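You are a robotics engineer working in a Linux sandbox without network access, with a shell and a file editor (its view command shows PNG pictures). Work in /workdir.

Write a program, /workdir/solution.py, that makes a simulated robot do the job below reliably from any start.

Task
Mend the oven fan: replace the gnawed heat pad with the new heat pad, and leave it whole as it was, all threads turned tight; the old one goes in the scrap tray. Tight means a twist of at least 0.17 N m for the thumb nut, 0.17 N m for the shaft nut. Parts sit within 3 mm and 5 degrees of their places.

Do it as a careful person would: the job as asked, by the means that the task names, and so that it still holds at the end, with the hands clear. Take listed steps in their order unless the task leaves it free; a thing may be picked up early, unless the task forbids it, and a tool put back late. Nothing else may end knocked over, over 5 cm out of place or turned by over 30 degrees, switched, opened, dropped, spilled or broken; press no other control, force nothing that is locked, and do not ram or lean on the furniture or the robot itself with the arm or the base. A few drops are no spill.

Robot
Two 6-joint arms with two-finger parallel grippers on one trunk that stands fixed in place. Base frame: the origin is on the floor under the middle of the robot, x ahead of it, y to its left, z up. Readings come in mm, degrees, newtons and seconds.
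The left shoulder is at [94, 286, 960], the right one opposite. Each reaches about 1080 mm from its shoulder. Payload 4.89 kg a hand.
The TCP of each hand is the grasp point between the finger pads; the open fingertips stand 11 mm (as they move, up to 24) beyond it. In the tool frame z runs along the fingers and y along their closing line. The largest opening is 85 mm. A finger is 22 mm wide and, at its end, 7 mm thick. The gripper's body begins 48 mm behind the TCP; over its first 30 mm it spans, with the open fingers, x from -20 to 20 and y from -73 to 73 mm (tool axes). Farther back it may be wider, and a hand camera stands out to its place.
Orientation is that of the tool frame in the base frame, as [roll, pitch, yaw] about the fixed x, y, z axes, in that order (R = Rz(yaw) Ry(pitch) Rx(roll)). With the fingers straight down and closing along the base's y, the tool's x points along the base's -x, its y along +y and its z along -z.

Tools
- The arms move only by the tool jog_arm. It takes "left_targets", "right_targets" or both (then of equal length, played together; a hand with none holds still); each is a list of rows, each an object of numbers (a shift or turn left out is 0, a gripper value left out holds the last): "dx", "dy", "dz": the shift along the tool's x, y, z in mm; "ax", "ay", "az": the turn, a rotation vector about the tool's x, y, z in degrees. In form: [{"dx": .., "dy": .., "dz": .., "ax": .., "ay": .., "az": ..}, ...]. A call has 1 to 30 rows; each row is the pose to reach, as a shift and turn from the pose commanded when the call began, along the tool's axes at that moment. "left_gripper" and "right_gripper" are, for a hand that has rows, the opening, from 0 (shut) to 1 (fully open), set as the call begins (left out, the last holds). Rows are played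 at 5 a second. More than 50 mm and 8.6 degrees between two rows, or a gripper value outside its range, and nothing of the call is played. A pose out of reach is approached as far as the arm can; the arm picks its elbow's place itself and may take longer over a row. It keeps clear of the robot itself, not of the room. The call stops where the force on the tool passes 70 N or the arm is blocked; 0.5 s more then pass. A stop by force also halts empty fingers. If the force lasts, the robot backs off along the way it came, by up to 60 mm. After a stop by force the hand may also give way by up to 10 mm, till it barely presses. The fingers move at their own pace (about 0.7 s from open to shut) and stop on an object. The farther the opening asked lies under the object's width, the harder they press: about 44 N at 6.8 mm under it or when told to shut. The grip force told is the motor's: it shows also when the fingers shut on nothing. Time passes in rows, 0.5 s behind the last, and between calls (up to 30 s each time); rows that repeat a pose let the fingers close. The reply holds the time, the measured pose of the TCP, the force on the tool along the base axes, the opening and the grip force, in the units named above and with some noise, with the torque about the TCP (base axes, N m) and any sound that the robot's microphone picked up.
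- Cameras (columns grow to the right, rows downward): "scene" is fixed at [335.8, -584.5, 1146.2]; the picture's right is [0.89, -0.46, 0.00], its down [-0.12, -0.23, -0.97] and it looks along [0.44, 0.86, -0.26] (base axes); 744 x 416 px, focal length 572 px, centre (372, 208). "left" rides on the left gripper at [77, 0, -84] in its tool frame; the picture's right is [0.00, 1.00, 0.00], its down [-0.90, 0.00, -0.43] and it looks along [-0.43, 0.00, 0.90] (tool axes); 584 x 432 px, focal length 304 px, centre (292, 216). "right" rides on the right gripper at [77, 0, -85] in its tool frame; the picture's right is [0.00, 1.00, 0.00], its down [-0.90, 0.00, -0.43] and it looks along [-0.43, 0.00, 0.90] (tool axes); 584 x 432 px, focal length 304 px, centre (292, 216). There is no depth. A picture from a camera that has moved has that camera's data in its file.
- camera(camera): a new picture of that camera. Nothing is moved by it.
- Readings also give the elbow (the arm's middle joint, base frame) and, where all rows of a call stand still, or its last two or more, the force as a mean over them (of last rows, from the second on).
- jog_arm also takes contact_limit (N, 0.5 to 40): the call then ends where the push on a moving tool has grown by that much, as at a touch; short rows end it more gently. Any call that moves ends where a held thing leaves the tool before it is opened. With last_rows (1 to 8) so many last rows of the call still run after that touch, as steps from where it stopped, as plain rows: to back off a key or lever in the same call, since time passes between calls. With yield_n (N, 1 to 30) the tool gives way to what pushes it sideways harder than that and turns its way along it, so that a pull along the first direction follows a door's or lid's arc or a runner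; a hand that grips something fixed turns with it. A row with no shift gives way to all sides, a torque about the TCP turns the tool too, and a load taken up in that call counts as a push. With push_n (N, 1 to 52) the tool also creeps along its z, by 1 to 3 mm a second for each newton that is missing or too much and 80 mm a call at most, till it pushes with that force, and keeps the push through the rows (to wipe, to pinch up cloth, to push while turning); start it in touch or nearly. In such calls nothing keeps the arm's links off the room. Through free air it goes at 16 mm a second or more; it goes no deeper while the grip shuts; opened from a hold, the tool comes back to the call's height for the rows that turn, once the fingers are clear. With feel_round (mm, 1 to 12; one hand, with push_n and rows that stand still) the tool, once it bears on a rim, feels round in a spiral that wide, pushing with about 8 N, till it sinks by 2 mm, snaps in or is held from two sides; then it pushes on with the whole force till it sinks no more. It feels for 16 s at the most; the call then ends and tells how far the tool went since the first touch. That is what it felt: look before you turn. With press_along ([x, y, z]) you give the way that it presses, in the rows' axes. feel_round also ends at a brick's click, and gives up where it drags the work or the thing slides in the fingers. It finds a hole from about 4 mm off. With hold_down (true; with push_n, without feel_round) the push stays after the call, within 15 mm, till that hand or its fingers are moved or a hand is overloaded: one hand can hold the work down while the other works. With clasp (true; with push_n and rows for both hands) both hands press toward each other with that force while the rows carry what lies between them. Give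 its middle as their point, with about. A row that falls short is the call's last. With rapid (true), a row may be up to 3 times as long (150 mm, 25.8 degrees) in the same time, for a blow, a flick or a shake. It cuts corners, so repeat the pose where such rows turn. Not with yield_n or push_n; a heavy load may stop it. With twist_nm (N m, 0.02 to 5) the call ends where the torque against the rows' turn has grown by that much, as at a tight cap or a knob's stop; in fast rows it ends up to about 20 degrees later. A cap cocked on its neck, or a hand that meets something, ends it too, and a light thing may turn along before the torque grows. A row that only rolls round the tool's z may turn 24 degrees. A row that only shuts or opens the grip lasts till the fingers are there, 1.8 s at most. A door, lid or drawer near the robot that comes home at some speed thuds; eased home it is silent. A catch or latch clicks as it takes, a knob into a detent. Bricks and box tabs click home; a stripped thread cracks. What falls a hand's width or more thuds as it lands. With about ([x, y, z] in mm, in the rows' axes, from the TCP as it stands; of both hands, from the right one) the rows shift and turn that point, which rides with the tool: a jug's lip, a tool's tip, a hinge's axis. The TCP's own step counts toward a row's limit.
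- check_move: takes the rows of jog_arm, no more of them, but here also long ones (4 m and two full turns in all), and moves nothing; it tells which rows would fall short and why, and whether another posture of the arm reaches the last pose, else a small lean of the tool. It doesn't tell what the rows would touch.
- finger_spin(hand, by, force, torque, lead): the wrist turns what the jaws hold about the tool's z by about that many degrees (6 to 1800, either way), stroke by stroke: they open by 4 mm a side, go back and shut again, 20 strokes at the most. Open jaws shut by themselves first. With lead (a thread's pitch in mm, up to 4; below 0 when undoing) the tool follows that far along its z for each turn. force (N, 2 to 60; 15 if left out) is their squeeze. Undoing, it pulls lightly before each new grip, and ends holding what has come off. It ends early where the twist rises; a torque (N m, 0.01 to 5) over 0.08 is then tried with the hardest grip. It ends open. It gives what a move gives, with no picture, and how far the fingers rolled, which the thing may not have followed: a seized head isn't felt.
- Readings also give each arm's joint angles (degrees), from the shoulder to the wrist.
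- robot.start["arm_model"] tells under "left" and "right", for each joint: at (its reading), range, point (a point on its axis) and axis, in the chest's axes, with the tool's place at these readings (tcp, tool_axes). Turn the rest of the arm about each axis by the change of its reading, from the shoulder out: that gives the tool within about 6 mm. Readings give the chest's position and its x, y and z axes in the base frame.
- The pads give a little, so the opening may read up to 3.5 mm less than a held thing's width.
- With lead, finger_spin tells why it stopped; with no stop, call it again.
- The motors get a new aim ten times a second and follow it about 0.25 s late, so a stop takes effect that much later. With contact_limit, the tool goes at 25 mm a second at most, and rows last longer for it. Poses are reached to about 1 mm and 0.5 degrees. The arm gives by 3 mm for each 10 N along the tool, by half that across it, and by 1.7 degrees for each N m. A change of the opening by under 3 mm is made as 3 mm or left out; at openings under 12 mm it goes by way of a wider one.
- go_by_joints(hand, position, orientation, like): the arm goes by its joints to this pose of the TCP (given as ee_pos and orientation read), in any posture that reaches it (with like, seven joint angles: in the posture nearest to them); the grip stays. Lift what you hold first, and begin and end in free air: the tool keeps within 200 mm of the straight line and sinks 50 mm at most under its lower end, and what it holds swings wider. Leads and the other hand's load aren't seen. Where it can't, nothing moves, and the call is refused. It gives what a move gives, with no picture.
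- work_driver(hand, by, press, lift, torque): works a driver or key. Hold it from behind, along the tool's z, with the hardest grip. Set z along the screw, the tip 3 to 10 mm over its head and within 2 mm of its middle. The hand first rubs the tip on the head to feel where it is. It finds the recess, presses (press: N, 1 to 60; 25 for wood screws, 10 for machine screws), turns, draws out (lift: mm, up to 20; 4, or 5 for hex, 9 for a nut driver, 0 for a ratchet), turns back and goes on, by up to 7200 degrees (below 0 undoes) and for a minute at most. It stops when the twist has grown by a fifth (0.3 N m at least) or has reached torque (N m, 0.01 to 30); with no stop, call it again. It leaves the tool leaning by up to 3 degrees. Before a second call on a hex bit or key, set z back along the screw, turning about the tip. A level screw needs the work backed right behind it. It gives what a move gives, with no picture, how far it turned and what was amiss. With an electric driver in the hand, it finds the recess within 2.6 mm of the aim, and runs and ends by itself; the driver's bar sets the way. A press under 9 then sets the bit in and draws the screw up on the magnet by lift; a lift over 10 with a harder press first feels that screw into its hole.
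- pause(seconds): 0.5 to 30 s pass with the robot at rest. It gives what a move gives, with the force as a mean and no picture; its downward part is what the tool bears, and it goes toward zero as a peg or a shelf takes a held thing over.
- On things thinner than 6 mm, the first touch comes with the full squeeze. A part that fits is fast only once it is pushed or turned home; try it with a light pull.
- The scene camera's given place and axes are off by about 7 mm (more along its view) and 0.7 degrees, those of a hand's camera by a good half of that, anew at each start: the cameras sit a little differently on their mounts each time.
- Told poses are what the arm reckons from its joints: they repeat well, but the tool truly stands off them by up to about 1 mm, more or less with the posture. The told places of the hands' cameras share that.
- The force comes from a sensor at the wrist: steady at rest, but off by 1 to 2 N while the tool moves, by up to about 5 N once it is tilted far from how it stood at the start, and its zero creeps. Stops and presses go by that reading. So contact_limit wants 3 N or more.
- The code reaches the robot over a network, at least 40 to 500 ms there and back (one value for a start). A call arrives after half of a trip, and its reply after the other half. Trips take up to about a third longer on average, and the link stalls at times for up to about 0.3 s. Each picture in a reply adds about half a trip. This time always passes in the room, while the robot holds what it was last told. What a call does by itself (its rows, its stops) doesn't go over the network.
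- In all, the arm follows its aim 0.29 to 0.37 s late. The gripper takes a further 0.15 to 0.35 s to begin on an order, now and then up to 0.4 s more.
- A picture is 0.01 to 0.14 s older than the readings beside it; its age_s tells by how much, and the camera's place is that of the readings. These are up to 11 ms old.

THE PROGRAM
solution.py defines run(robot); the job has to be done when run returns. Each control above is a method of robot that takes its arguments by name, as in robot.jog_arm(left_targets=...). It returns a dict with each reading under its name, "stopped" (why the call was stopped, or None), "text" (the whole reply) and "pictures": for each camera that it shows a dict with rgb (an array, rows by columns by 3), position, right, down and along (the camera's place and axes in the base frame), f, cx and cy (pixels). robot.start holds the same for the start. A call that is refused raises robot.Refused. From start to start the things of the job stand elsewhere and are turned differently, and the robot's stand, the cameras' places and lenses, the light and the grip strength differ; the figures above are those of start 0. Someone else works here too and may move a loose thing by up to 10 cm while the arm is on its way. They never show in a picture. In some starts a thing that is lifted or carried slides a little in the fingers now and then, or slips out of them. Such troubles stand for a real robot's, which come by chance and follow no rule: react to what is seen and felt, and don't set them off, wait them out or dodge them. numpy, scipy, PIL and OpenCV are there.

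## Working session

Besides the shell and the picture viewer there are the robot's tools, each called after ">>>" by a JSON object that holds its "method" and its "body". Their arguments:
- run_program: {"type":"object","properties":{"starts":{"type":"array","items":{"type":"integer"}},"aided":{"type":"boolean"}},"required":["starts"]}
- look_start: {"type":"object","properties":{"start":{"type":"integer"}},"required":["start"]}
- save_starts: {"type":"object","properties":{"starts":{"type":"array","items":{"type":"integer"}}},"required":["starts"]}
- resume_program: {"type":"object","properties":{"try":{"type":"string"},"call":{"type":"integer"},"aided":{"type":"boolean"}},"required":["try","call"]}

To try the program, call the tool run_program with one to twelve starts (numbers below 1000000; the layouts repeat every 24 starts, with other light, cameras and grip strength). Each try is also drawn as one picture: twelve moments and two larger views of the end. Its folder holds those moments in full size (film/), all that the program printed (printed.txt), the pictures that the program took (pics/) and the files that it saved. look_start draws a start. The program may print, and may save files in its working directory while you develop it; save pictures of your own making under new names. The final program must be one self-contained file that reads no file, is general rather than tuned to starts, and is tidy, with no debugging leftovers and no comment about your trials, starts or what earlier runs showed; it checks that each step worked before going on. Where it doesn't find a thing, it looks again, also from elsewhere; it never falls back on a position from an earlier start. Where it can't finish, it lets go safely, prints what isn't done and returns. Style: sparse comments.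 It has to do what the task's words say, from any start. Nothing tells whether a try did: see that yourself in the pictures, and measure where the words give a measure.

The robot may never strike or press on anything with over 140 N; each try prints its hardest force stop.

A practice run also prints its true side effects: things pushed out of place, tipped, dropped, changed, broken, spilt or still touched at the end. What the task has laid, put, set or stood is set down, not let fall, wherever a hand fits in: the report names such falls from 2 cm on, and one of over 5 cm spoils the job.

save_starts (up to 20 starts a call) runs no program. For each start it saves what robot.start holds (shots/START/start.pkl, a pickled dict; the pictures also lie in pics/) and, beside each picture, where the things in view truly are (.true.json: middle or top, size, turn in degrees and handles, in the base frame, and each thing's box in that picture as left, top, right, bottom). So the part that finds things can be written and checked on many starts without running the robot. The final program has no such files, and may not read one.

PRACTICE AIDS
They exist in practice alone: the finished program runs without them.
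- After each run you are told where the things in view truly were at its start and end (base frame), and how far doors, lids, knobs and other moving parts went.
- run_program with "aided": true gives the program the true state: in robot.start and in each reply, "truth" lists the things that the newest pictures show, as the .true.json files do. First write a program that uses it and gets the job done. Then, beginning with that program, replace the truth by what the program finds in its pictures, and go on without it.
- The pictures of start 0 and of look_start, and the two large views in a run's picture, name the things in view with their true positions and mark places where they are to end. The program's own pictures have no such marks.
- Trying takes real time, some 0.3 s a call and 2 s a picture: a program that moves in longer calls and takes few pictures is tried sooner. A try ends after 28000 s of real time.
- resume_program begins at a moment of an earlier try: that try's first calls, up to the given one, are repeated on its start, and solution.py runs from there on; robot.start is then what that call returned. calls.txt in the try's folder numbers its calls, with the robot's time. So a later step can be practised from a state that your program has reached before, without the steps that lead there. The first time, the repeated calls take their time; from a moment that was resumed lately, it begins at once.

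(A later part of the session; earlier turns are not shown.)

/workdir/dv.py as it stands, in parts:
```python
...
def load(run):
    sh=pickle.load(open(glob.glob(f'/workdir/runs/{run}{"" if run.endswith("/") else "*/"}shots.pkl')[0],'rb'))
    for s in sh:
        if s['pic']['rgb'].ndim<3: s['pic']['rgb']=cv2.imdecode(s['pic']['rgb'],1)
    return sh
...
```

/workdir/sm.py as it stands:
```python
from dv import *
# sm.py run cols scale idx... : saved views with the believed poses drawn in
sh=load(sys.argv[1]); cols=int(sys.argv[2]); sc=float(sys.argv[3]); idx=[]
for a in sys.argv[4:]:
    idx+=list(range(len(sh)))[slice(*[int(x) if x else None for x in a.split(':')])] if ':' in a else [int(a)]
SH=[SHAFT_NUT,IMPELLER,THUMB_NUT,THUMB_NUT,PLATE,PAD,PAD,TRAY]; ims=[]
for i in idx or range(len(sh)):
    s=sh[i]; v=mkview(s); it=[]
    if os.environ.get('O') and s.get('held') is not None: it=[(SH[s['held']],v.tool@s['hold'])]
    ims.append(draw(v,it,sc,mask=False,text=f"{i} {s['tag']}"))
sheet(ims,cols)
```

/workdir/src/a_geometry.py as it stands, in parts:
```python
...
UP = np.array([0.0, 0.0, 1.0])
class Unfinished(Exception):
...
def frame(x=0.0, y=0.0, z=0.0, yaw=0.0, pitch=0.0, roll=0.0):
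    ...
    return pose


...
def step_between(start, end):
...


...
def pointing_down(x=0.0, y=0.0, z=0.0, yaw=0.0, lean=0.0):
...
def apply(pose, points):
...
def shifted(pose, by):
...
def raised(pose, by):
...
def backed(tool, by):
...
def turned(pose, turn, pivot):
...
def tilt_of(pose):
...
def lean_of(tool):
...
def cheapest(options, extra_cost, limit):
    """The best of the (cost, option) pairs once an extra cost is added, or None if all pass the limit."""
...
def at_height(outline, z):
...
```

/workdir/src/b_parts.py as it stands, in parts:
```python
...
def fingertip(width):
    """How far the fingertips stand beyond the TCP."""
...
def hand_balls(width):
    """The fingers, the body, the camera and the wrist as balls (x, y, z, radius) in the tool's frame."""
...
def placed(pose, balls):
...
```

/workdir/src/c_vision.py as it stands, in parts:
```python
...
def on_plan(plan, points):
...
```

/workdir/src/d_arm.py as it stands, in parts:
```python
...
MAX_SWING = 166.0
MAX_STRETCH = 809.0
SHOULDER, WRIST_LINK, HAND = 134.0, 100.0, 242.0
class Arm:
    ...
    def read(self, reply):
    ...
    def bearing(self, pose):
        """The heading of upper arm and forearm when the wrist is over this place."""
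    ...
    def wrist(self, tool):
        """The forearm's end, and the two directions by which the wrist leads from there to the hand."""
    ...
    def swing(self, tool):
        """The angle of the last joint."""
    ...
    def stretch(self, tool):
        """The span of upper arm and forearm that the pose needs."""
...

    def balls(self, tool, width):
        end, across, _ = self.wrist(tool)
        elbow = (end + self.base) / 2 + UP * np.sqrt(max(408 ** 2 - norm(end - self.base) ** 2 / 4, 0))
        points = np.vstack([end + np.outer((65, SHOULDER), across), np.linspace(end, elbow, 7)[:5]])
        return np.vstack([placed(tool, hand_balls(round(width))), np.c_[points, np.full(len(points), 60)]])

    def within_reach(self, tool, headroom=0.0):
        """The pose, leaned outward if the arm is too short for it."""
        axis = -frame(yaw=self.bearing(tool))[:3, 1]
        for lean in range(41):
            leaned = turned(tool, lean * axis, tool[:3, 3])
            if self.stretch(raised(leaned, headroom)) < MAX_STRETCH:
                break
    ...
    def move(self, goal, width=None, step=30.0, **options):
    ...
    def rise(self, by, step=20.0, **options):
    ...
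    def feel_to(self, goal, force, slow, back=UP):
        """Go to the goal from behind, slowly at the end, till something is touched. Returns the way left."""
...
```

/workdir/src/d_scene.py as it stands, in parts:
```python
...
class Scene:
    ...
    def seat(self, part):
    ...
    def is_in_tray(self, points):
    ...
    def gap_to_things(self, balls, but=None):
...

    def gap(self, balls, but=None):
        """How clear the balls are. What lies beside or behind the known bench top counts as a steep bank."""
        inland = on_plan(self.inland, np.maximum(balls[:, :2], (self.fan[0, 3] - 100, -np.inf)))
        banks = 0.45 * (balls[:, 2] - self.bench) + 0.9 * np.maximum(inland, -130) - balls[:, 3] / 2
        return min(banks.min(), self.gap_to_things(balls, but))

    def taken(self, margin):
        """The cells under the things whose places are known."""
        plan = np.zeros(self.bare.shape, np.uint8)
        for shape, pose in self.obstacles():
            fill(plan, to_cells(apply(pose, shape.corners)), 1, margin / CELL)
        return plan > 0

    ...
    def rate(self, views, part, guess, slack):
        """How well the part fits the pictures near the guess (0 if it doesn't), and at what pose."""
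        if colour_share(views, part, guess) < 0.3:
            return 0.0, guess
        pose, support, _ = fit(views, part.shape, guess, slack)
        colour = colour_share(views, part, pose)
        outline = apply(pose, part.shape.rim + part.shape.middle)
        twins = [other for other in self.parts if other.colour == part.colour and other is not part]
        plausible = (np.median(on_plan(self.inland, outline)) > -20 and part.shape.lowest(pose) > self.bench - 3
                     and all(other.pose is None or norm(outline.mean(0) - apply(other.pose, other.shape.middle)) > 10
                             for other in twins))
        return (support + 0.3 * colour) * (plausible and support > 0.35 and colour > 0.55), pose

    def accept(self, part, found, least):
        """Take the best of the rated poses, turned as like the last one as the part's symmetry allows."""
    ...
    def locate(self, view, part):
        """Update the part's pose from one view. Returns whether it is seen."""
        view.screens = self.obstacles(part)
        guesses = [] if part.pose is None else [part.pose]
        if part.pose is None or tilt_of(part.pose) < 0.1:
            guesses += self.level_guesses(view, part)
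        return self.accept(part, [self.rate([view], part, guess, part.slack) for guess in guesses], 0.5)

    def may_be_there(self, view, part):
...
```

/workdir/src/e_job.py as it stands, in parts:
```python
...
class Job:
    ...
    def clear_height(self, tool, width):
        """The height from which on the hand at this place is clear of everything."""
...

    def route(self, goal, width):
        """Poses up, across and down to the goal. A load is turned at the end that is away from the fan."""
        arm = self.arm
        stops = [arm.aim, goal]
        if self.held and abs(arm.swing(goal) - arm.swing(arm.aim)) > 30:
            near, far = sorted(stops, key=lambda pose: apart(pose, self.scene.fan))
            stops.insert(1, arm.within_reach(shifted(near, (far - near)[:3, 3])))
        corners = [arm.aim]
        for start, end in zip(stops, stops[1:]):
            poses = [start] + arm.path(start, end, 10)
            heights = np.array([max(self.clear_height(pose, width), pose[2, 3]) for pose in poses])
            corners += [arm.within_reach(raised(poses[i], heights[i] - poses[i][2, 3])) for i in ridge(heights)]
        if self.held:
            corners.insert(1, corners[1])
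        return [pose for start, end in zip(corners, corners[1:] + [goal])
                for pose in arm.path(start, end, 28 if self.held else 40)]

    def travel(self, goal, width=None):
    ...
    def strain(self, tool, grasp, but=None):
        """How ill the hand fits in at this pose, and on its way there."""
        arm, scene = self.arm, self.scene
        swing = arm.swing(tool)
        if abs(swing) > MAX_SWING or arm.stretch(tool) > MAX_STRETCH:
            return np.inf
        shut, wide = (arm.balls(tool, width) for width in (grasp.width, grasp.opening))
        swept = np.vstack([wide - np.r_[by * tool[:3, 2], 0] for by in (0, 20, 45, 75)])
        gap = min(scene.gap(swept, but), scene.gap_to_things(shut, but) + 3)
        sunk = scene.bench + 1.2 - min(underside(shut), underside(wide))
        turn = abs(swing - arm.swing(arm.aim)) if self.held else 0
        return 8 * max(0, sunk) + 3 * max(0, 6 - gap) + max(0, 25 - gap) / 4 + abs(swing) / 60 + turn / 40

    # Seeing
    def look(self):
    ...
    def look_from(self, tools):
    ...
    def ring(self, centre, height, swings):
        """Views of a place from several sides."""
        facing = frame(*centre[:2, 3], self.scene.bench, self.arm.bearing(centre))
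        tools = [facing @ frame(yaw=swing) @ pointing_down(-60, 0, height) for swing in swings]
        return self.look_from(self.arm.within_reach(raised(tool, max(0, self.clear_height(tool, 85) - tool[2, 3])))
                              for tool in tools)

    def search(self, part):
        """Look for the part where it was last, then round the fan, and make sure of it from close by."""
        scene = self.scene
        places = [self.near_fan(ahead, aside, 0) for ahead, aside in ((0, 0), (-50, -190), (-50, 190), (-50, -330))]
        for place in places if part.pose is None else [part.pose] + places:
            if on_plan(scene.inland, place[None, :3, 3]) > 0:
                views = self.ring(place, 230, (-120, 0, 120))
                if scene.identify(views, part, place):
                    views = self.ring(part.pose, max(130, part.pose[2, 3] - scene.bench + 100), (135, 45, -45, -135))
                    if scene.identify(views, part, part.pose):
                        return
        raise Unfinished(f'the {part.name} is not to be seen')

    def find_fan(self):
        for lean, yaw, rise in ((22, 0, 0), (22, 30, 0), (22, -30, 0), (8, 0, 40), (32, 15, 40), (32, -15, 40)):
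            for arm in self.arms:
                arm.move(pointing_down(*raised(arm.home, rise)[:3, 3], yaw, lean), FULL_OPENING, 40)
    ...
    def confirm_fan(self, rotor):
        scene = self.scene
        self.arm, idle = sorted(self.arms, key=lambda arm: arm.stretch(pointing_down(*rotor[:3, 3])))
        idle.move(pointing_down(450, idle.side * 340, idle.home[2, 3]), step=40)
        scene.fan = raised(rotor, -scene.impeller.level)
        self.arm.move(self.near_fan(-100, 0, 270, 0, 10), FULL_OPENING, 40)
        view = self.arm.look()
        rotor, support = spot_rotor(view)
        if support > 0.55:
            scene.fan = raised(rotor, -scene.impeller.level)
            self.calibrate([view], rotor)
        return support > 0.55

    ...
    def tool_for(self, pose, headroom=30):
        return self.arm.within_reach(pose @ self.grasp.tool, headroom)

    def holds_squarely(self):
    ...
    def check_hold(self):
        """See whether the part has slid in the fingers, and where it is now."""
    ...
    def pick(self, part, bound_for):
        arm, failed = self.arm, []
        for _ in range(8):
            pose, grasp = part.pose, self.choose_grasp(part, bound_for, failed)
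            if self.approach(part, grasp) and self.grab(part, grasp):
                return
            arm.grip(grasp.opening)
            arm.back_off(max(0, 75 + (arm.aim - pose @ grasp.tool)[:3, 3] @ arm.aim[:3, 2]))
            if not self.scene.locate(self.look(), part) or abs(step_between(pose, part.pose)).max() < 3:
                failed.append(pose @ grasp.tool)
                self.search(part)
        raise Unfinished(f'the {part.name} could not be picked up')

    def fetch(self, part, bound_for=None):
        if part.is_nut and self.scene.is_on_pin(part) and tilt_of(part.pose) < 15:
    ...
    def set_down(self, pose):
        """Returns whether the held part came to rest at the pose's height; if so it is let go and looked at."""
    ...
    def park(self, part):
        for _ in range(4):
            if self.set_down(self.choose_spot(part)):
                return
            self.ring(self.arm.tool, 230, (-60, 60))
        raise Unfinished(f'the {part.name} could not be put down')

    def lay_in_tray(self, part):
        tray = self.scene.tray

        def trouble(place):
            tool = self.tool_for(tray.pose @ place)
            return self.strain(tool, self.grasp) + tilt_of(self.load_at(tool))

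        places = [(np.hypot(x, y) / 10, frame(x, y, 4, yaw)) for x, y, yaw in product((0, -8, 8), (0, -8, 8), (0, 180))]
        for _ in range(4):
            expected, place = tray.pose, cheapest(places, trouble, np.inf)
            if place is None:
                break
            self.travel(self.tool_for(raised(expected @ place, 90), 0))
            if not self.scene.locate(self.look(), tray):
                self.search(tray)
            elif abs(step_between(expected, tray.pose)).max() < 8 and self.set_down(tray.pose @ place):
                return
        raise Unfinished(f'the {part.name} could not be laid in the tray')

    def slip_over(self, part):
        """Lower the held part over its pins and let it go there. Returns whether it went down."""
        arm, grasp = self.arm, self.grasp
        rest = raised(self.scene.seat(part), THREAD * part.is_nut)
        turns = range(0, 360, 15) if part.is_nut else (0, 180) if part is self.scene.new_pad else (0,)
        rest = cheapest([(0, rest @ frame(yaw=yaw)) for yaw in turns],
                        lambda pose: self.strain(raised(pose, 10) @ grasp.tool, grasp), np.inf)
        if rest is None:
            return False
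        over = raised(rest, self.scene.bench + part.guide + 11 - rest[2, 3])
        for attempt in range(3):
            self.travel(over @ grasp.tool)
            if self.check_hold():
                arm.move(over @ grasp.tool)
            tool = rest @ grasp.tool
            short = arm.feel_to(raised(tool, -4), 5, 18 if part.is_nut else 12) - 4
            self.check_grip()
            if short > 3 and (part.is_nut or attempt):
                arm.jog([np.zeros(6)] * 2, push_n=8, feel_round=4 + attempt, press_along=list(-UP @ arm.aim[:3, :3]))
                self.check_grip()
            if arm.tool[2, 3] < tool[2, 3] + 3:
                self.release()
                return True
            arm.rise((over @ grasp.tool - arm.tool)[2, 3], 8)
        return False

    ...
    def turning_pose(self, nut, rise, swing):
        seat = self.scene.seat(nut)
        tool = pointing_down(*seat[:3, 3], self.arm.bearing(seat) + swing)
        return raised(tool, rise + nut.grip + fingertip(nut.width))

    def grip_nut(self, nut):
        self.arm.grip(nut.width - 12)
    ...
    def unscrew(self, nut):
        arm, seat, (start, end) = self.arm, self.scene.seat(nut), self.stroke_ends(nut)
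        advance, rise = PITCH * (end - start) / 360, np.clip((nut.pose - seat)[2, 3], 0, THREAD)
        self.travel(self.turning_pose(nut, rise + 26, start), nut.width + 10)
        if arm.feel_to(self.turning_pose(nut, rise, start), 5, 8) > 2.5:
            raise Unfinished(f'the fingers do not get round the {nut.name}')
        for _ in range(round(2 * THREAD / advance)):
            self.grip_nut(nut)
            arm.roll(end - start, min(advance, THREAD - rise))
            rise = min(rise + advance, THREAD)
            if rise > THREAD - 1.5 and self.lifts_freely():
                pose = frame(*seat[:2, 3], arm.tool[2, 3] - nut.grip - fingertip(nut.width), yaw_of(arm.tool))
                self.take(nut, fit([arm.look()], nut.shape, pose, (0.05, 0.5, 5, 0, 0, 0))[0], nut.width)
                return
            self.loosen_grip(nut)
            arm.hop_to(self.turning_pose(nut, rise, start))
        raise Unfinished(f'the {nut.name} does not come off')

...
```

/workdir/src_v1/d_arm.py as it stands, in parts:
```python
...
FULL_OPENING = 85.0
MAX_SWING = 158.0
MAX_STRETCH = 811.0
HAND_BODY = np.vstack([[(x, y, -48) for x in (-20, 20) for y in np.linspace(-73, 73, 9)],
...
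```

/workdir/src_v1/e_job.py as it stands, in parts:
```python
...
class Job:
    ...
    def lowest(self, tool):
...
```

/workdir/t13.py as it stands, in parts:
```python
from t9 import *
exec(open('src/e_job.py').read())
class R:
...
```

View /workdir/m.png

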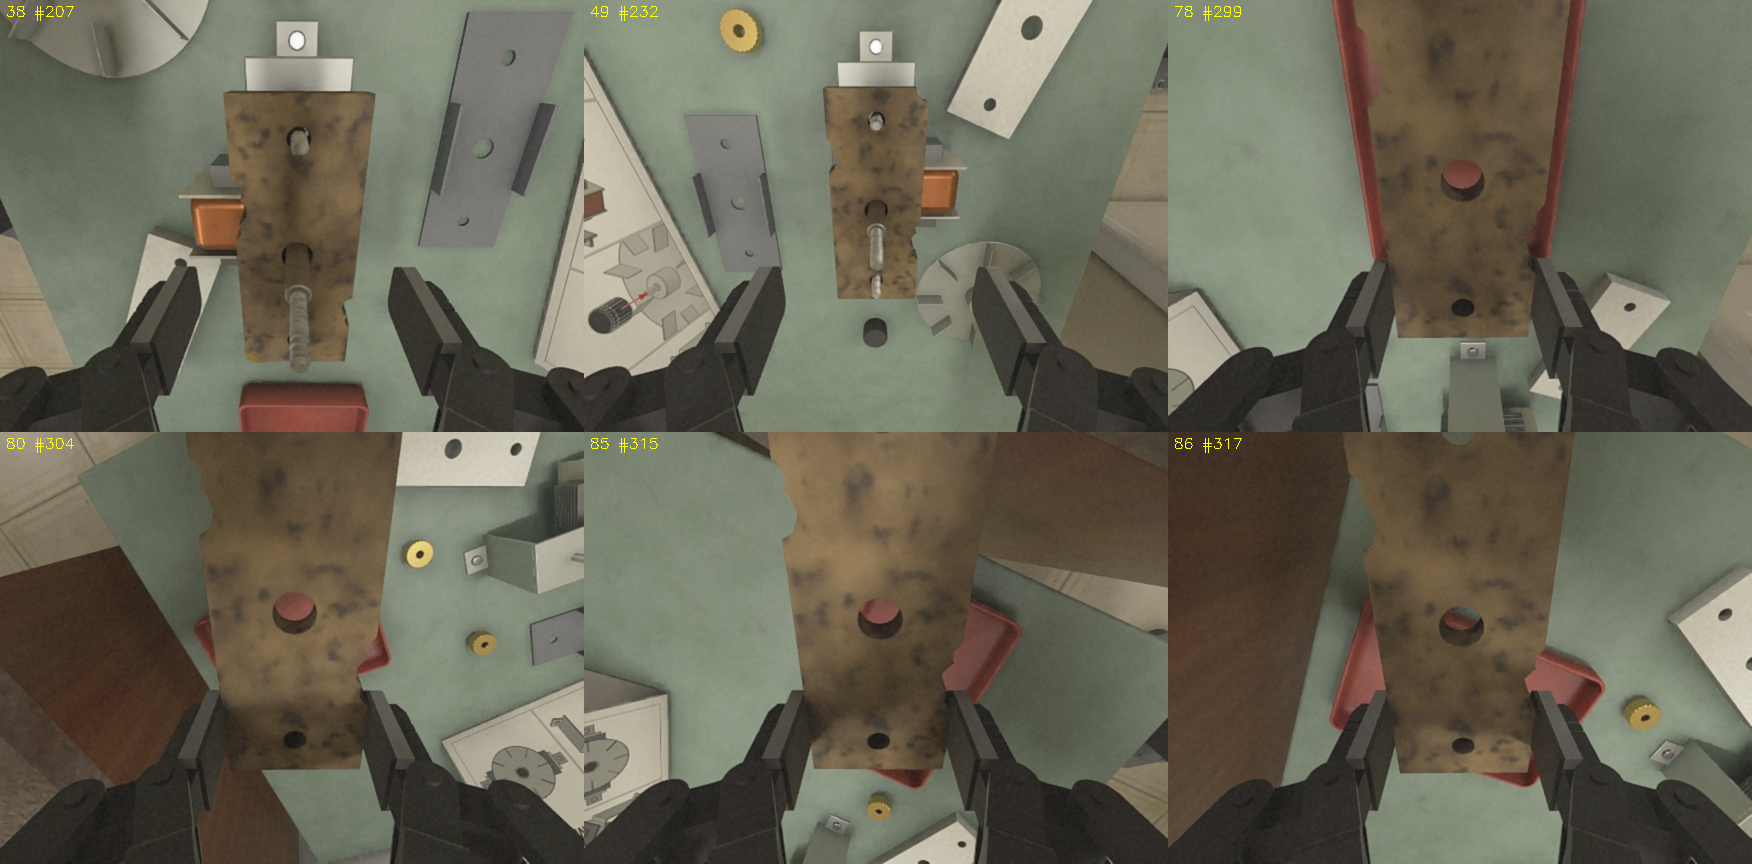

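```bash
cd /workdir && grep -v "lifts_freely" runs/021_start52/log.txt | cut -c1-190 | sed -n '1,400p' | grep -n -v "carry" | cut -c1-200 | sed -n '38,100p'
```

```text
41:  311.5 #142  remove thumb nut-52
42:  311.5 #142    unscrew thumb nut-52
43:  436.0 #193      take thumb nut-52 <818.4 296.6 832.2 y150.6 t0.0> 24 -> None [ -0.67  -1.55 -27.49  -0.1   -0.3   -0.  ] w23.2 T[818.0, 295.0, 841.0] y40.0 t0 z[834.0, 848.0]
44:  436.0 #193    park thumb nut-52
45:  436.0 #193      choose_spot thumb nut-52 -> <893.0 235.8 738.9 y150.6 t0.0> 
46:  436.0 #193      set_down <893.0 235.8 738.9 y150.6 t0.0>
48:  439.1 #195        check_hold -> False [ -0.67  -1.55 -27.49  -0.1   -0.3   -0.  ] <891.9 236.7 776.1 y150.7 t0.3> T[892.0, 235.0, 785.0] y40.0 t0 z[778.0, 792.0]
49:  443.0 #197        release
50:  445.4 #200        locate view30 thumb nut-52 -> True <892.7 236.1 738.9 y150.7 t0.0> 0.86 T[892.0, 235.0, 747.0] y40.0 t0 z[740.0, 754.0]
51:  445.4 #200  remove clamp plate
52:  445.4 #200    pick clamp plate None
53:  445.4 #200      choose_grasp clamp plate None () -> <0.0 0.0 24.3 y0.0 t180.0> w56/76 
54:  449.5 #202      locate view31 clamp plate -> True <818.1 347.4 821.9 y89.8 t0.0> 0.74 T[818.0, 347.0, 831.0] y-90.0 t0 z[823.0, 839.0]
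55:  453.7 #204      locate view32 clamp plate -> True <818.2 347.4 821.9 y89.9 t0.0> 0.75 T[818.0, 347.0, 831.0] y-90.0 t0 z[823.0, 839.0]
56:  457.4 #206      locate view33 clamp plate -> True <818.4 347.4 821.9 y89.9 t0.0> 0.74 T[818.0, 347.0, 831.0] y-90.0 t0 z[823.0, 839.0]
57:  459.9 #208      take clamp plate <819.4 347.4 821.9 y89.7 t0.0> 56 -> None [ -0.49  -0.55 -24.59  -0.1    0.2    0.02] w56.0 T[819.0, 347.0, 831.0] y-90.0 t0 z[823.0, 839.0]
58:  463.3 #209    park clamp plate
59:  463.3 #209      choose_spot clamp plate -> <938.1 332.8 738.9 y119.7 t0.0> 
60:  463.3 #209      set_down <938.1 332.8 738.9 y119.7 t0.0>
62:  467.4 #211        check_hold -> False [ -0.49  -0.55 -24.59  -0.1    0.2    0.02] <938.4 332.2 777.0 y119.5 t0.1> T[938.0, 332.0, 786.0] y-60.0 t0 z[778.0, 794.0]
63:  471.6 #213        release
64:  474.6 #216        locate view36 clamp plate -> True <938.2 332.7 738.9 y119.6 t0.0> 0.67 T[938.0, 332.0, 748.0] y-60.0 t0 z[740.0, 756.0]
65:  474.6 #216  scrap gnawed pad
66:  474.6 #216    pick gnawed pad None
67:  474.6 #216      choose_grasp gnawed pad None () -> <0.0 0.0 23.3 y0.0 t180.0> w54/74 
68:  478.4 #218      locate view37 gnawed pad -> True <818.8 347.4 808.9 y89.7 t0.0> 0.83 T[819.0, 347.0, 816.0] y-90.0 t0 z[810.0, 823.0]
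69:  482.5 #220      locate view38 gnawed pad -> True <834.7 353.0 738.9 y89.7 t0.0> 0.89 alt 0.81/t0 T[819.0, 347.0, 816.0] y-90.0 t0 z[810.0, 823.0]
70:  485.8 #223      locate view39 gnawed pad -> True <818.5 347.5 808.9 y89.7 t0.0> 0.83 T[819.0, 347.0, 816.0] y-90.0 t0 z[810.0, 823.0]
71:  485.8 #223      search gnawed pad
72:  503.8 #230        identify (view40 view41 view42) gnawed pad <818.5 347.5 808.9 y89.7 t0.0> -> True <818.7 348.0 808.9 y89.7 t0.0> 0.84 T[819.0, 347.0, 816.0] y-90.0 t0 z[810.0, 823.0]
73:  521.2 #238        identify (view43 view44 view45 view46) gnawed pad <818.7 348.0 808.9 y89.7 t0.0> -> True <818.8 348.0 808.9 y89.7 t0.0> 0.82 T[819.0, 347.0, 816.0] y-90.0 t0 z[810.0, 823
74:  521.2 #238      choose_grasp gnawed pad None (<818.1 347.8 832.2 y89.8 t180.0>) -> <0.0 0.0 23.3 y180.0 t180.0> w54/74 
75:  529.3 #240      locate view47 gnawed pad -> True <818.6 347.9 808.9 y89.8 t0.0> 0.82 T[819.0, 347.0, 816.0] y-90.0 t0 z[810.0, 823.0]
76:  533.5 #242      locate view48 gnawed pad -> True <833.0 341.5 738.9 y89.7 t0.0> 0.99 alt 0.90/t0 T[819.0, 347.0, 816.0] y-90.0 t0 z[810.0, 823.0]
77:  536.9 #245      locate view49 gnawed pad -> True <818.7 348.2 808.9 y89.9 t0.0> 0.81 T[819.0, 347.0, 816.0] y-90.0 t0 z[810.0, 823.0]
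78:  536.9 #245      search gnawed pad
79:  549.3 #251        identify (view50 view51 view52) gnawed pad <818.7 348.2 808.9 y89.9 t0.0> -> True <818.8 348.2 808.9 y89.7 t0.0> 0.84 T[819.0, 347.0, 816.0] y-90.0 t0 z[810.0, 823.0]
80:  566.3 #259        identify (view53 view54 view55 view56) gnawed pad <818.8 348.2 808.9 y89.7 t0.0> -> True <818.8 347.9 808.9 y89.7 t0.0> 0.83 T[819.0, 347.0, 816.0] y-90.0 t0 z[810.0, 823
81:  566.3 #259      choose_grasp gnawed pad None (<818.1 347.8 832.2 y89.8 t180.0> <818.8 348.0 832.2 y-90.3 t180.0>) -> <44.0 0.0 23.3 y-0.0 t180.0> w54/74 
82:  580.5 #262      locate view57 gnawed pad -> True <818.7 347.9 808.9 y89.7 t0.0> 0.82 alt 0.69/t0 T[819.0, 347.0, 816.0] y-90.0 t0 z[810.0, 823.0]
83:  584.8 #264      locate view58 gnawed pad -> True <818.7 347.3 808.9 y89.7 t0.0> 0.82 T[819.0, 347.0, 816.0] y-90.0 t0 z[810.0, 823.0]
84:  588.6 #266      locate view59 gnawed pad -> True <818.8 347.2 808.9 y89.8 t0.0> 0.78 T[819.0, 347.0, 816.0] y-90.0 t0 z[810.0, 823.0]
85:  591.0 #268      take gnawed pad <819.4 347.1 808.9 y89.2 t0.0> 54 -> None [-43.87  -0.21 -23.14  -0.     0.2   -0.38] w53.9 T[819.0, 346.0, 817.0] y-91.0 t0 z[810.0, 823.0]
86:  594.8 #269    lay_in_tray gnawed pad
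88:  598.8 #271      locate view61 scrap tray -> False <852.0 87.0 738.9 y62.3 t0.0> 0.00 T[855.0, 86.0, 752.0] y-117.0 t0 z[740.0, 765.0]
89:  598.8 #271      search scrap tray
93:  619.9 #278        identify (view62 view63 view64) scrap tray <852.0 87.0 738.9 y62.3 t0.0> -> False <852.0 87.0 738.9 y62.3 t0.0> 0.05 T[855.0, 86.0, 752.0] y-117.0 t0 z[740.0, 765.0]
97:  644.3 #285        identify (view65 view66 view67) scrap tray <818.1 347.8 738.9 y4.7 t180.0> -> True <853.4 86.7 738.9 y63.3 t0.0> 0.72 T[855.0, 86.0, 752.0] y-117.0 t0 z[740.0, 765.0]
102:  664.6 #293        identify (view68 view69 view70 view71) scrap tray <853.4 86.7 738.9 y63.3 t0.0> -> False <853.4 86.7 738.9 y63.3 t0.0> 0.05 T[855.0, 86.0, 752.0] y-117.0 t0 z[740.0, 765.
106:  680.5 #299        identify (view72 view73 view74) scrap tray <783.9 154.3 738.9 y4.7 t180.0> -> True <854.6 85.6 738.9 y62.6 t0.0> 0.84 T[855.0, 86.0, 752.0] y-117.0 t0 z[740.0, 765.0]
111:  700.3 #307        identify (view75 view76 view77 view78) scrap tray <854.6 85.6 738.9 y62.6 t0.0> -> False <854.6 85.6 738.9 y62.6 t0.0> 0.05 T[855.0, 86.0, 752.0] y-117.0 t0 z[740.0, 765.
115:  719.4 #313        identify (view79 view80 view81) scrap tray <752.7 533.0 738.9 y4.7 t180.0> -> False <854.6 85.6 738.9 y62.6 t0.0> 0.05 
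119:  746.9 #321        identify (view82 view83 view84) scrap tray <795.4 14.8 738.9 y4.7 t180.0> -> True <855.3 85.0 738.9 y62.4 t0.0> 1.00 T[855.0, 86.0, 752.0] y-117.0 t0 z[740.0, 765.0]
124:  767.1 #329        identify (view85 view86 view87 view88) scrap tray <855.3 85.0 738.9 y62.4 t0.0> -> False <855.3 85.0 738.9 y62.4 t0.0> 0.05 T[855.0, 86.0, 752.0] y-117.0 t0 z[740.0, 765.
125:  767.1 #329      search RAISED Unfinished('the scrap tray is not to be seen')
126:  767.1 #329    lay_in_tray RAISED Unfinished('the scrap tray is not to be seen')
127:  767.1 #329  scrap RAISED Unfinished('the scrap tray is not to be seen')
128:  767.1 #329  withdraw
129:  767.1 #329    park gnawed pad
130:  767.1 #329      choose_spot gnawed pad -> <743.1 602.8 738.9 y0.8 t0.0> 
131:  767.1 #329      set_down <743.1 602.8 738.9 y0.8 t0.0>
133:  780.0 #332        check_hold -> True [-44.8    1.25 -15.28   0.2   10.93  -0.14] <742.4 604.8 785.5 y0.7 t10.9> T[744.0, 604.0, 793.0] y-179.0 t11 z[774.0, 813.0]
134:  784.0 #334        release
```

```bash
cd /workdir && grep -E "carry|choose_spot|cpu|>>" runs/021_start55/log.txt | cut -c1-150; grep -E "locate.*gnawed" runs/021_start55/log.txt | cut -c1-150 | head -5; grep -n "931\.\|930\." runs/019_start3/moves.txt | head -3 | cut -c1-250; cat > t14.py <<'E'
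from dv import *
st=pickle.load(open(sorted(glob.glob('/workdir/shots/3/start.pkl')+glob.glob('/workdir/shots/27/start.pkl'))[0],'rb'))
class R: start=st
a=Arm(R,'right'); print(a.base, st['arm_model']['right'])
for p,o in (([931.0,-84.9,880.8],[174.8,-0.4,96.9]),([931.1,-84.9,909.9],[171.0,-1.1,96.9])):
    t=frame(*p,o[2],o[1],o[0]); print(a.stretch(t),a.swing(t))
print(a.stretch(pointing_down(932,-84,880)),a.stretch(pointing_down(932,-84,855)),a.stretch(pointing_down(896,-121,905)))
E
python t14.py
```

```text
  176.3 #71       choose_spot shaft nut -> <914.3 510.4 739.6 y124.3 t0.0> 
  176.3 #71         carry 151 high 18 rows, swing 150 109
  209.2 #87       choose_spot impeller -> <779.3 510.4 740.1 y30.1 t0.0> 
  209.2 #87         carry 160 high 13 rows, swing -4 12
  343.5 #139      choose_spot thumb nut+52 -> <959.2 412.4 740.1 y158.1 t0.0> 
  343.5 #139        carry 112 high 9 rows, swing 150 150
  466.0 #186      choose_spot thumb nut-52 -> <959.2 293.4 740.1 y150.6 t0.0> 
  466.0 #186        carry 112 high 9 rows, swing 150 150
  496.3 #202         >> stopped in row 6 (left hand): the held thing left the tool; the commanded pose is now the measured one [869.0, 344.9, 872.0] [
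  569.7 #228      choose_spot clamp plate -> <779.2 105.4 740.1 y0.0 t0.0> 
  569.7 #228        carry 155 high 28 rows, swing 86 14
  671.0 #281  cpu 69
  590.2 #237      locate view48 gnawed pad -> True <882.1 407.4 740.1 y90.1 t0.0> 1.05 alt 0.96/t0 T[869.0, 347.0, 816.0] y-90.0 t0 z[810.0, 823.0]
  593.9 #240      locate view49 gnawed pad -> True <882.1 407.9 740.1 y90.2 t0.0> 1.06 alt 0.96/t0 T[869.0, 347.0, 816.0] y-90.0 t0 z[810.0, 823.0]
  603.3 #243      locate view50 gnawed pad -> True <869.8 345.7 810.1 y90.2 t0.0> 1.02 T[869.0, 347.0, 816.0] y-90.0 t0 z[810.0, 823.0]
  606.9 #246      locate view51 gnawed pad -> True <869.8 345.8 810.1 y90.2 t0.0> 1.04 T[869.0, 347.0, 816.0] y-90.0 t0 z[810.0, 823.0]
  615.5 #249      locate view52 gnawed pad -> True <881.5 406.5 740.1 y90.2 t0.0> 1.05 alt 0.94/t0 T[869.0, 347.0, 816.0] y-90.0 t0 z[810.0, 823.0]
[  60.  -419.8  960. ] {'at': [-8.06, 13.03, 0.0, 86.56, 99.58, 90.0, -8.02], 'range': [[-170.0, 170.0], [-95.0, 112.0], [0.0, 0.0], [2.0, 164.0], [-66.0, 273.0], [-170.0, 170.0], [-175.0, 175.0]], 'point': [[60.0, -420.0, 0.0], [79.3, -283.4, 0.0], [79.3, -283.4, 0.0], [155.8, -426.5, 414.1], [538.5, -480.7, 348.8], [556.3, -354.9, 348.8], [655.3, -368.9, 248.8]], 'axis': [[0.0, 0.0, 1.0], [0.1401, 0.9901, 0.0], [0.0, 0.0, 0.0], [0.1401, 0.9901, 0.0], [-0.1401, -0.9901, 0.0], [-0.9901, 0.1401, 0.0], [0.0, 0.0, -1.0]], 'slides': [False, False, False, False, False, False, False], 'tcp': [655.3, -368.9, 106.8], 'tool_axes': [[-1.0, 0.0006, 0.0], [0.0006, 1.0, 0.0], [0.0, 0.0, -1.0]]}
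816.4133734545037 -95.92390969354976
805.4316832599176 -95.92979219561447
840.5240698127005 836.0656146107825 799.7911718918724
```

```bash
cd /workdir && grep -v lifts_freely runs/019_start3/log.txt | cut -c1-220 | tail -20; grep -v lifts_freely runs/020_start3/log.txt | cut -c1-220 | tail -22; for d in shots/*/; do python - "$d" <<'E'
import sys,json,glob
d=sys.argv[1]
for f in glob.glob(d+'pics/*scene*.true.json')[:1]:
    t=json.load(open(f)); t=t if isinstance(t,list) else t.get('things',t)
    print(d,[ (x['name'][:5],x.get('centre'),x.get('yaw')) for x in t if x['name'] in('clamp plate',)])
E
done 2>&1 | sort -t/ -k2 -n | head -50
```

```text
  195.5 #100        locate view27 impeller -> True <893.3 -121.4 849.1 y44.9 l0.0> T[894.0, -121.0, 859.0] y-135.0 t0 z[850.0, 868.0]
  197.8 #102      locate view28 impeller -> True <893.1 -121.1 849.1 y45.0 l0.0> T[894.0, -121.0, 859.0] y-135.0 t0 z[850.0, 868.0]
  201.2 #104      locate view29 impeller -> True <893.4 -121.3 849.1 y44.9 l0.0> T[894.0, -121.0, 859.0] y-135.0 t0 z[850.0, 868.0]
  204.3 #106      locate view30 impeller -> False <893.4 -121.3 849.1 y44.9 l0.0> T[894.0, -121.0, 859.0] y-135.0 t0 z[850.0, 868.0]
  206.1 #107      search impeller
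  208.0 #109        locate view31 impeller -> True <893.2 -121.6 849.1 y44.9 l0.0> T[894.0, -121.0, 859.0] y-135.0 t0 z[850.0, 868.0]
  210.4 #111      locate view32 impeller -> True <893.1 -121.4 849.1 y44.9 l0.0> T[894.0, -121.0, 859.0] y-135.0 t0 z[850.0, 868.0]
  213.8 #113      locate view33 impeller -> True <893.2 -121.5 849.1 y44.9 l0.0> T[894.0, -121.0, 859.0] y-135.0 t0 z[850.0, 868.0]
  216.9 #115      locate view34 impeller -> False <893.2 -121.5 849.1 y44.9 l0.0> T[894.0, -121.0, 859.0] y-135.0 t0 z[850.0, 868.0]
  218.8 #116      search impeller
  220.7 #118        locate view35 impeller -> True <893.4 -121.3 849.1 y44.9 l0.0> T[894.0, -121.0, 859.0] y-135.0 t0 z[850.0, 868.0]
  223.3 #120      locate view36 impeller -> True <893.0 -121.4 849.1 y44.9 l0.0> T[894.0, -121.0, 859.0] y-135.0 t0 z[850.0, 868.0]
  226.7 #122      locate view37 impeller -> True <893.3 -121.5 849.1 y45.0 l0.0> T[894.0, -121.0, 859.0] y-135.0 t0 z[850.0, 868.0]
  229.7 #124      locate view38 impeller -> False <893.3 -121.5 849.1 y45.0 l0.0> T[894.0, -121.0, 859.0] y-135.0 t0 z[850.0, 868.0]
  231.6 #125      search impeller
  233.5 #127        locate view39 impeller -> True <893.1 -121.3 849.1 y44.9 l0.0> T[894.0, -121.0, 859.0] y-135.0 t0 z[850.0, 868.0]
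  233.5 #127    pick RAISED Unfinished('the impeller could not be picked up')
  233.5 #127  remove RAISED Unfinished('the impeller could not be picked up')
  233.5 #127  withdraw
  237.4 #130  cpu 23
  296.0 #147  FAILED gnawed pad Unfinished('the gnawed pad could not be picked up')
  296.0 #147  pick new pad
  299.1 #148       >> hardest press of base, trunk or arm so far: 83 N [767.7, -120.6, 837.8] [-1.0, 1.0, 0.2] [-0.13, -0.12, -0.03] 74.4
  299.1 #149    locate view46 new pad -> True <767.1 -121.7 739.4 y38.8 l0.0> T[769.0, -121.0, 746.0] y39.0 t0 z[740.0, 753.0]
  303.5 #150       >> hardest press of base, trunk or arm so far: 83 N [767.6, -121.3, 786.4] [-0.8, 0.4, 1.1] [-0.06, -0.1, -0.01] 74.4
  303.5 #151    locate view47 new pad -> True <767.5 -121.7 739.4 y38.8 l0.0> T[769.0, -121.0, 746.0] y39.0 t0 z[740.0, 753.0]
  307.4 #152       >> hardest press of base, trunk or arm so far: 83 N [767.8, -121.1, 763.2] [-0.8, -0.2, 1.1] [0.05, -0.11, 0.0] 74.4
  307.4 #153    locate view48 new pad -> True <767.5 -122.0 739.4 y38.8 l0.0> T[769.0, -121.0, 746.0] y39.0 t0 z[740.0, 753.0]
  309.9 #154       >> hardest press of base, trunk or arm so far: 83 N [767.8, -121.0, 763.4] [-0.3, 0.1, 0.9] [-0.01, -0.04, 0.01] 53.9
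  309.9 #155    take new pad <767.1 -121.4 739.4 y38.8 l0.0> -> None [ -0.78   0.12 -24.04  -0.1   -0.1   -0.13] w53.9 T[768.0, -121.0, 747.0] y39.0 t0 z[740.0, 753.0]
  312.0 #156     >> hardest press of base, trunk or arm so far: 83 N [795.9, -122.3, 870.7] [-7.3, -0.6, -13.7] [0.0, 0.59, -0.08] 53.9
  313.3 #157     >> hardest press of base, trunk or arm so far: 83 N [852.1, -121.7, 919.6] [-0.5, 0.8, 0.5] [-0.12, -0.06, -0.02] 66.4
  313.3 #157  DROP new pad 6 12 <852.1 -121.7 919.6 y42.5 l0.1>
  315.0 #158     >> hardest press of base, trunk or arm so far: 83 N [852.0, -121.3, 959.0] [0.3, 0.6, -0.2] [-0.06, 0.05, -0.03] 85.1
  319.7 #159     >> hardest press of base, trunk or arm so far: 83 N [861.1, -67.3, 958.6] [-0.5, -0.1, 0.5] [0.04, -0.06, -0.01] 85.1
  322.6 #161     >> hardest press of base, trunk or arm so far: 83 N [809.7, -87.4, 959.2] [0.3, 0.2, 0.5] [-0.02, 0.05, -0.01] 85.1
  325.4 #163     >> hardest press of base, trunk or arm so far: 83 N [800.7, -141.5, 959.0] [-0.4, 0.5, 1.0] [-0.07, -0.03, -0.01] 85.1
  328.3 #165     >> hardest press of base, trunk or arm so far: 83 N [842.8, -175.6, 959.0] [-0.3, -0.1, -0.2] [0.05, -0.02, -0.01] 85.1
  331.1 #167     >> hardest press of base, trunk or arm so far: 83 N [894.6, -156.6, 959.2] [-0.3, -0.1, 0.6] [0.02, -0.04, -0.02] 85.1
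  331.1 #168  REST new pad views 50 at 852.0 -122.0 920.0 T[771.0, -162.0, 746.0] y50.0 t0 z[740.0, 753.0]
  331.1 #168       T[771.0, -162.0, 746.0] y50.0 t0 z[740.0, 753.0]
  331.1 #168  cpu 44
shots/0/ [('clamp', [818.0, 247.0, 831.0], -90.0)]
shots/1/ [('clamp', [818.0, 297.0, 831.0], -90.0)]
shots/2/ [('clamp', [818.0, 297.0, 831.0], -90.0)]
shots/3/ [('clamp', [894.0, -121.0, 831.0], -135.0)]
shots/4/ [('clamp', [818.0, 347.0, 831.0], -90.0)]
shots/5/ [('clamp', [818.0, 347.0, 831.0], -90.0)]
shots/6/ [('clamp', [818.0, 247.0, 831.0], -90.0)]
shots/7/ [('clamp', [868.0, 347.0, 831.0], -90.0)]
shots/8/ [('clamp', [818.0, 297.0, 831.0], -90.0)]
shots/9/ [('clamp', [918.0, 347.0, 831.0], -90.0)]
shots/10/ [('clamp', [868.0, 297.0, 831.0], -90.0)]
shots/11/ [('clamp', [818.0, 247.0, 831.0], -90.0)]
shots/12/ [('clamp', [868.0, 297.0, 831.0], -90.0)]
shots/13/ [('clamp', [868.0, 297.0, 831.0], -90.0)]
shots/14/ [('clamp', [818.0, 297.0, 831.0], -90.0)]
shots/15/ [('clamp', [818.0, 247.0, 831.0], -90.0)]
shots/16/ [('clamp', [818.0, 347.0, 831.0], -90.0)]
shots/17/ [('clamp', [818.0, 347.0, 831.0], -90.0)]
shots/18/ [('clamp', [868.0, 247.0, 831.0], -90.0)]
shots/19/ [('clamp', [918.0, 347.0, 831.0], -90.0)]
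shots/20/ [('clamp', [818.0, 247.0, 831.0], -90.0)]
shots/21/ [('clamp', [818.0, 347.0, 831.0], -90.0)]
shots/22/ [('clamp', [818.0, 297.0, 831.0], -90.0)]
shots/23/ [('clamp', [868.0, 297.0, 831.0], -90.0)]
```

```bash
cd /workdir && python - <<'E'
def sub(p,*pairs):
    s=open(p).read()
    for a,b in pairs:
        assert s.count(a)==1,(p,a,s.count(a))
        s=s.replace(a,b)
    open(p,'w').write(s)
sub('src/d_arm.py',
("""    def balls(self, tool, width):
        end, across, _ = self.wrist(tool)
        elbow = (end + self.base) / 2 + UP * np.sqrt(max(408 ** 2 - norm(end - self.base) ** 2 / 4, 0))
        points = np.vstack([end + np.outer((65, SHOULDER), across), np.linspace(end, elbow, 7)[:5]])
        return np.vstack([placed(tool, hand_balls(round(width))), np.c_[points, np.full(len(points), 60)]])

    def within_reach(self, tool, headroom=0.0):
        \"\"\"The pose, leaned outward if the arm is too short for it.\"\"\"
        axis = -frame(yaw=self.bearing(tool))[:3, 1]
        for lean in range(41):
            leaned = turned(tool, lean * axis, tool[:3, 3])
""","""    def forearm(self, tool):
        end, across, _ = self.wrist(tool)
        elbow = (end + self.base) / 2 + UP * np.sqrt(max(408 ** 2 - norm(end - self.base) ** 2 / 4, 0))
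        points = np.vstack([end + np.outer((65, SHOULDER), across), np.linspace(end, elbow, 7)[:5]])
        return np.c_[points, np.full(len(points), 60)]

    def balls(self, tool, width):
        return np.vstack([placed(tool, hand_balls(round(width))), self.forearm(tool)])

    def within_reach(self, tool, headroom=0.0, about=0.0):
        \"\"\"The pose, leaned outward about a point on the tool's axis if the arm is too short for it.\"\"\"
        axis = -frame(yaw=self.bearing(tool))[:3, 1]
        for lean in np.arange(0, 41, 0.5):
            leaned = turned(tool, lean * axis, backed(tool, -about)[:3, 3])
"""),
("MAX_STRETCH = 809.0","MAX_STRETCH = 811.0"))
sub('src/d_scene.py',
("""    def gap(self, balls, but=None):
        \"\"\"How clear the balls are. What lies beside or behind the known bench top counts as a steep bank.\"\"\"
        inland = on_plan(self.inland, np.maximum(balls[:, :2], (self.fan[0, 3] - 100, -np.inf)))
        banks = 0.45 * (balls[:, 2] - self.bench) + 0.9 * np.maximum(inland, -130) - balls[:, 3] / 2
        return min(banks.min(), self.gap_to_things(balls, but))
""","""    def leeway(self, balls):
        \"\"\"How far the balls' middles are from the sides and the back of the known bench top.\"\"\"
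        return on_plan(self.inland, np.maximum(balls[:, :2], (self.fan[0, 3] - 100, -np.inf)))

    def gap(self, balls, but=None):
        \"\"\"How clear the balls are. What lies beside or behind the known bench top counts as a steep bank.\"\"\"
        banks = 0.45 * (balls[:, 2] - self.bench) + 0.9 * np.maximum(self.leeway(balls), -130) - balls[:, 3] / 2
        return min(banks.min(), self.gap_to_things(balls, but))
"""),
("""        twins = [other for other in self.parts if other.colour == part.colour and other is not part]
        plausible = (np.median(on_plan(self.inland, outline)) > -20 and part.shape.lowest(pose) > self.bench - 3
                     and all(other.pose is None or norm(outline.mean(0) - apply(other.pose, other.shape.middle)) > 10
                             for other in twins))
""","""        plausible = (np.median(on_plan(self.inland, outline)) > -20 and part.shape.lowest(pose) > self.bench - 3
                     and not self.collides(part, pose))
"""),
("""    def taken(self, margin):""","""    def collides(self, part, pose):
        \"\"\"Whether the part would lie deep in a known thing.\"\"\"
        points = np.vstack([part.shape.rim * (scale, scale, 0.5) for scale in (0.95, 0.6)]) + part.shape.middle
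        return part is not self.tray and self.gap_to_things(at_height(apply(pose, points), 0), part) < -3

    def taken(self, margin):"""),
("""        return self.accept(part, [self.rate([view], part, guess, part.slack) for guess in guesses], 0.5)
""","""        found = [self.rate([view], part, guess, part.slack) for guess in guesses]
        if part.pose is not None and found[0][0] > 0.5:
            found[0] = found[0][0] + 0.1, found[0][1]
        return self.accept(part, found, 0.5)
"""))
sub('src/e_job.py',
("""        turn = abs(swing - arm.swing(arm.aim)) if self.held else 0
        return 8 * max(0, sunk) + 3 * max(0, 6 - gap) + max(0, 25 - gap) / 4 + abs(swing) / 60 + turn / 40
""","""        walled = np.clip(150 - scene.leeway(arm.forearm(tool)).min(), 0, 110)
        turn = abs(swing - arm.swing(arm.aim)) if self.held else 0
        return (8 * max(0, sunk) + 3 * max(0, 6 - gap) + max(0, 25 - gap) / 4 + walled ** 2 / 250
                + abs(swing) / 60 + turn / 40)
"""),
("""    def route(self, goal, width):""","""    def cleared(self, tool):
        \"\"\"The pose moved, if need be, to where the hand is clear and the forearm keeps off a side wall.\"\"\"
        walled = np.clip(80 - self.scene.leeway(self.arm.forearm(tool)).min(), 0, 120)
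        tool = shifted(tool, (0, -self.arm.side * walled, 0))
        return self.arm.within_reach(raised(tool, max(0, self.clear_height(tool, FULL_OPENING) - tool[2, 3])))

    def route(self, goal, width):"""),
("""        tools = [facing @ frame(yaw=swing) @ pointing_down(-60, 0, height) for swing in swings]
        return self.look_from(self.arm.within_reach(raised(tool, max(0, self.clear_height(tool, 85) - tool[2, 3])))
                              for tool in tools)
""","""        return self.look_from(self.cleared(facing @ frame(yaw=swing) @ pointing_down(-60, 0, height))
                              for swing in swings)
"""),
("idle.move(pointing_down(450, idle.side * 340, idle.home[2, 3]), step=40)","idle.move(pointing_down(450, idle.side * 340, 1180), step=40)"),
("""    def lay_in_tray(self, part):
        tray = self.scene.tray

""","""    def lay_in_tray(self, part):
        \"\"\"Returns whether the held part was set down in the tray.\"\"\"
        scene, tray = self.scene, self.scene.tray

"""),
("""        for _ in range(4):
            expected, place = tray.pose, cheapest(places, trouble, np.inf)
            if place is None:
                break
            self.travel(self.tool_for(raised(expected @ place, 90), 0))
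            if not self.scene.locate(self.look(), tray):
                self.search(tray)
            elif abs(step_between(expected, tray.pose)).max() < 8 and self.set_down(tray.pose @ place):
                return
        raise Unfinished(f'the {part.name} could not be laid in the tray')
""","""        place = cheapest(places, trouble, np.inf)
        if place is None:
            return False
        # From right above, the part would hide the tray.
        beside = min((tray.pose @ place @ frame(0, y, 100) for y in (-90, 90)), key=partial(apart, self.arm.aim))
        self.travel(self.cleared(beside @ self.grasp.tool))
        if not scene.locate(self.look(), tray):
            return False
        place = cheapest(places, trouble, np.inf)
        return place is not None and self.set_down(tray.pose @ place)
"""),
("""        for _ in range(8):
            try:
                self.fetch(part)
                if not self.holds_squarely():
                    self.park(part)
                    continue
                self.lay_in_tray(part)
                if tilt_of(part.pose) < 5 and self.scene.is_in_tray(apply(part.pose, part.shape.corners)):
                    return
            except Slipped:
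                self.search(part)
""","""        scene = self.scene
        for _ in range(8):
            try:
                self.fetch(part)
                if not (self.holds_squarely() and self.lay_in_tray(part)):
                    self.park(part)
            except Slipped:
                self.search(part)
                continue
            if not scene.locate(self.look(), scene.tray):
                self.search(scene.tray)
            if tilt_of(part.pose) < 5 and scene.is_in_tray(apply(part.pose, part.shape.corners)):
                return
"""),
# leaning where the arm is short
("""        rest = cheapest([(0, rest @ frame(yaw=yaw)) for yaw in turns],
                        lambda pose: self.strain(raised(pose, 10) @ grasp.tool, grasp), np.inf)
        if rest is None:
            return False
        over = raised(rest, self.scene.bench + part.guide + 11 - rest[2, 3])
        for attempt in range(3):
            self.travel(over @ grasp.tool)
            if self.check_hold():
                arm.move(over @ grasp.tool)
            tool = rest @ grasp.tool
""","""        rest = cheapest([(0, rest @ frame(yaw=yaw)) for yaw in turns],
                        lambda pose: self.strain(self.tool_for(raised(pose, 10)), grasp), np.inf)
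        if rest is None:
            return False
        lift = self.scene.bench + part.guide + 11 - rest[2, 3]
        for attempt in range(3):
            self.travel(raised(self.tool_for(rest, lift), lift))
            if self.check_hold():
                arm.move(raised(self.tool_for(rest, lift), lift))
            tool = self.tool_for(rest, lift)
"""),
("            arm.rise((over @ grasp.tool - arm.tool)[2, 3], 8)\n","            arm.rise(tool[2, 3] + lift - arm.tool[2, 3], 8)\n"),
("""        return self.arm.within_reach(pose @ self.grasp.tool, headroom)
""","""        return self.arm.within_reach(pose @ self.grasp.tool, headroom, inverse(self.grasp.tool)[2, 3])
"""),
("""        tool = pointing_down(*seat[:3, 3], self.arm.bearing(seat) + swing)
        return raised(tool, rise + nut.grip + fingertip(nut.width))
""","""        tool = pointing_down(*seat[:3, 3], self.arm.bearing(seat) + swing)
        tool = self.arm.within_reach(raised(tool, nut.grip + fingertip(nut.width)), 20, fingertip(nut.width) - 6)
        return raised(tool, rise + lean_of(tool) / 4)
"""),
("""        self.travel(self.turning_pose(nut, rise + 26, start), nut.width + 10)
        if arm.feel_to(self.turning_pose(nut, rise, start), 5, 8) > 2.5:
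""","""        tool = self.turning_pose(nut, rise, start)
        self.travel(backed(tool, 26), nut.width + 10)
        if arm.feel_to(tool, 5, 8, -tool[:3, 2]) > 2.5:
"""),
)
E
sed -i 's/self.gap_to_things(at_height(apply(pose, points), 0), part)/self.gap_to_things(placed(pose, np.c_[points, 0 * points[:, 0]]), part)/' src/d_scene.py; ./build.sh; python sm.py 021_start52 3 1 12 31 33 36 37 30
```

```text
1691 solution.py
```

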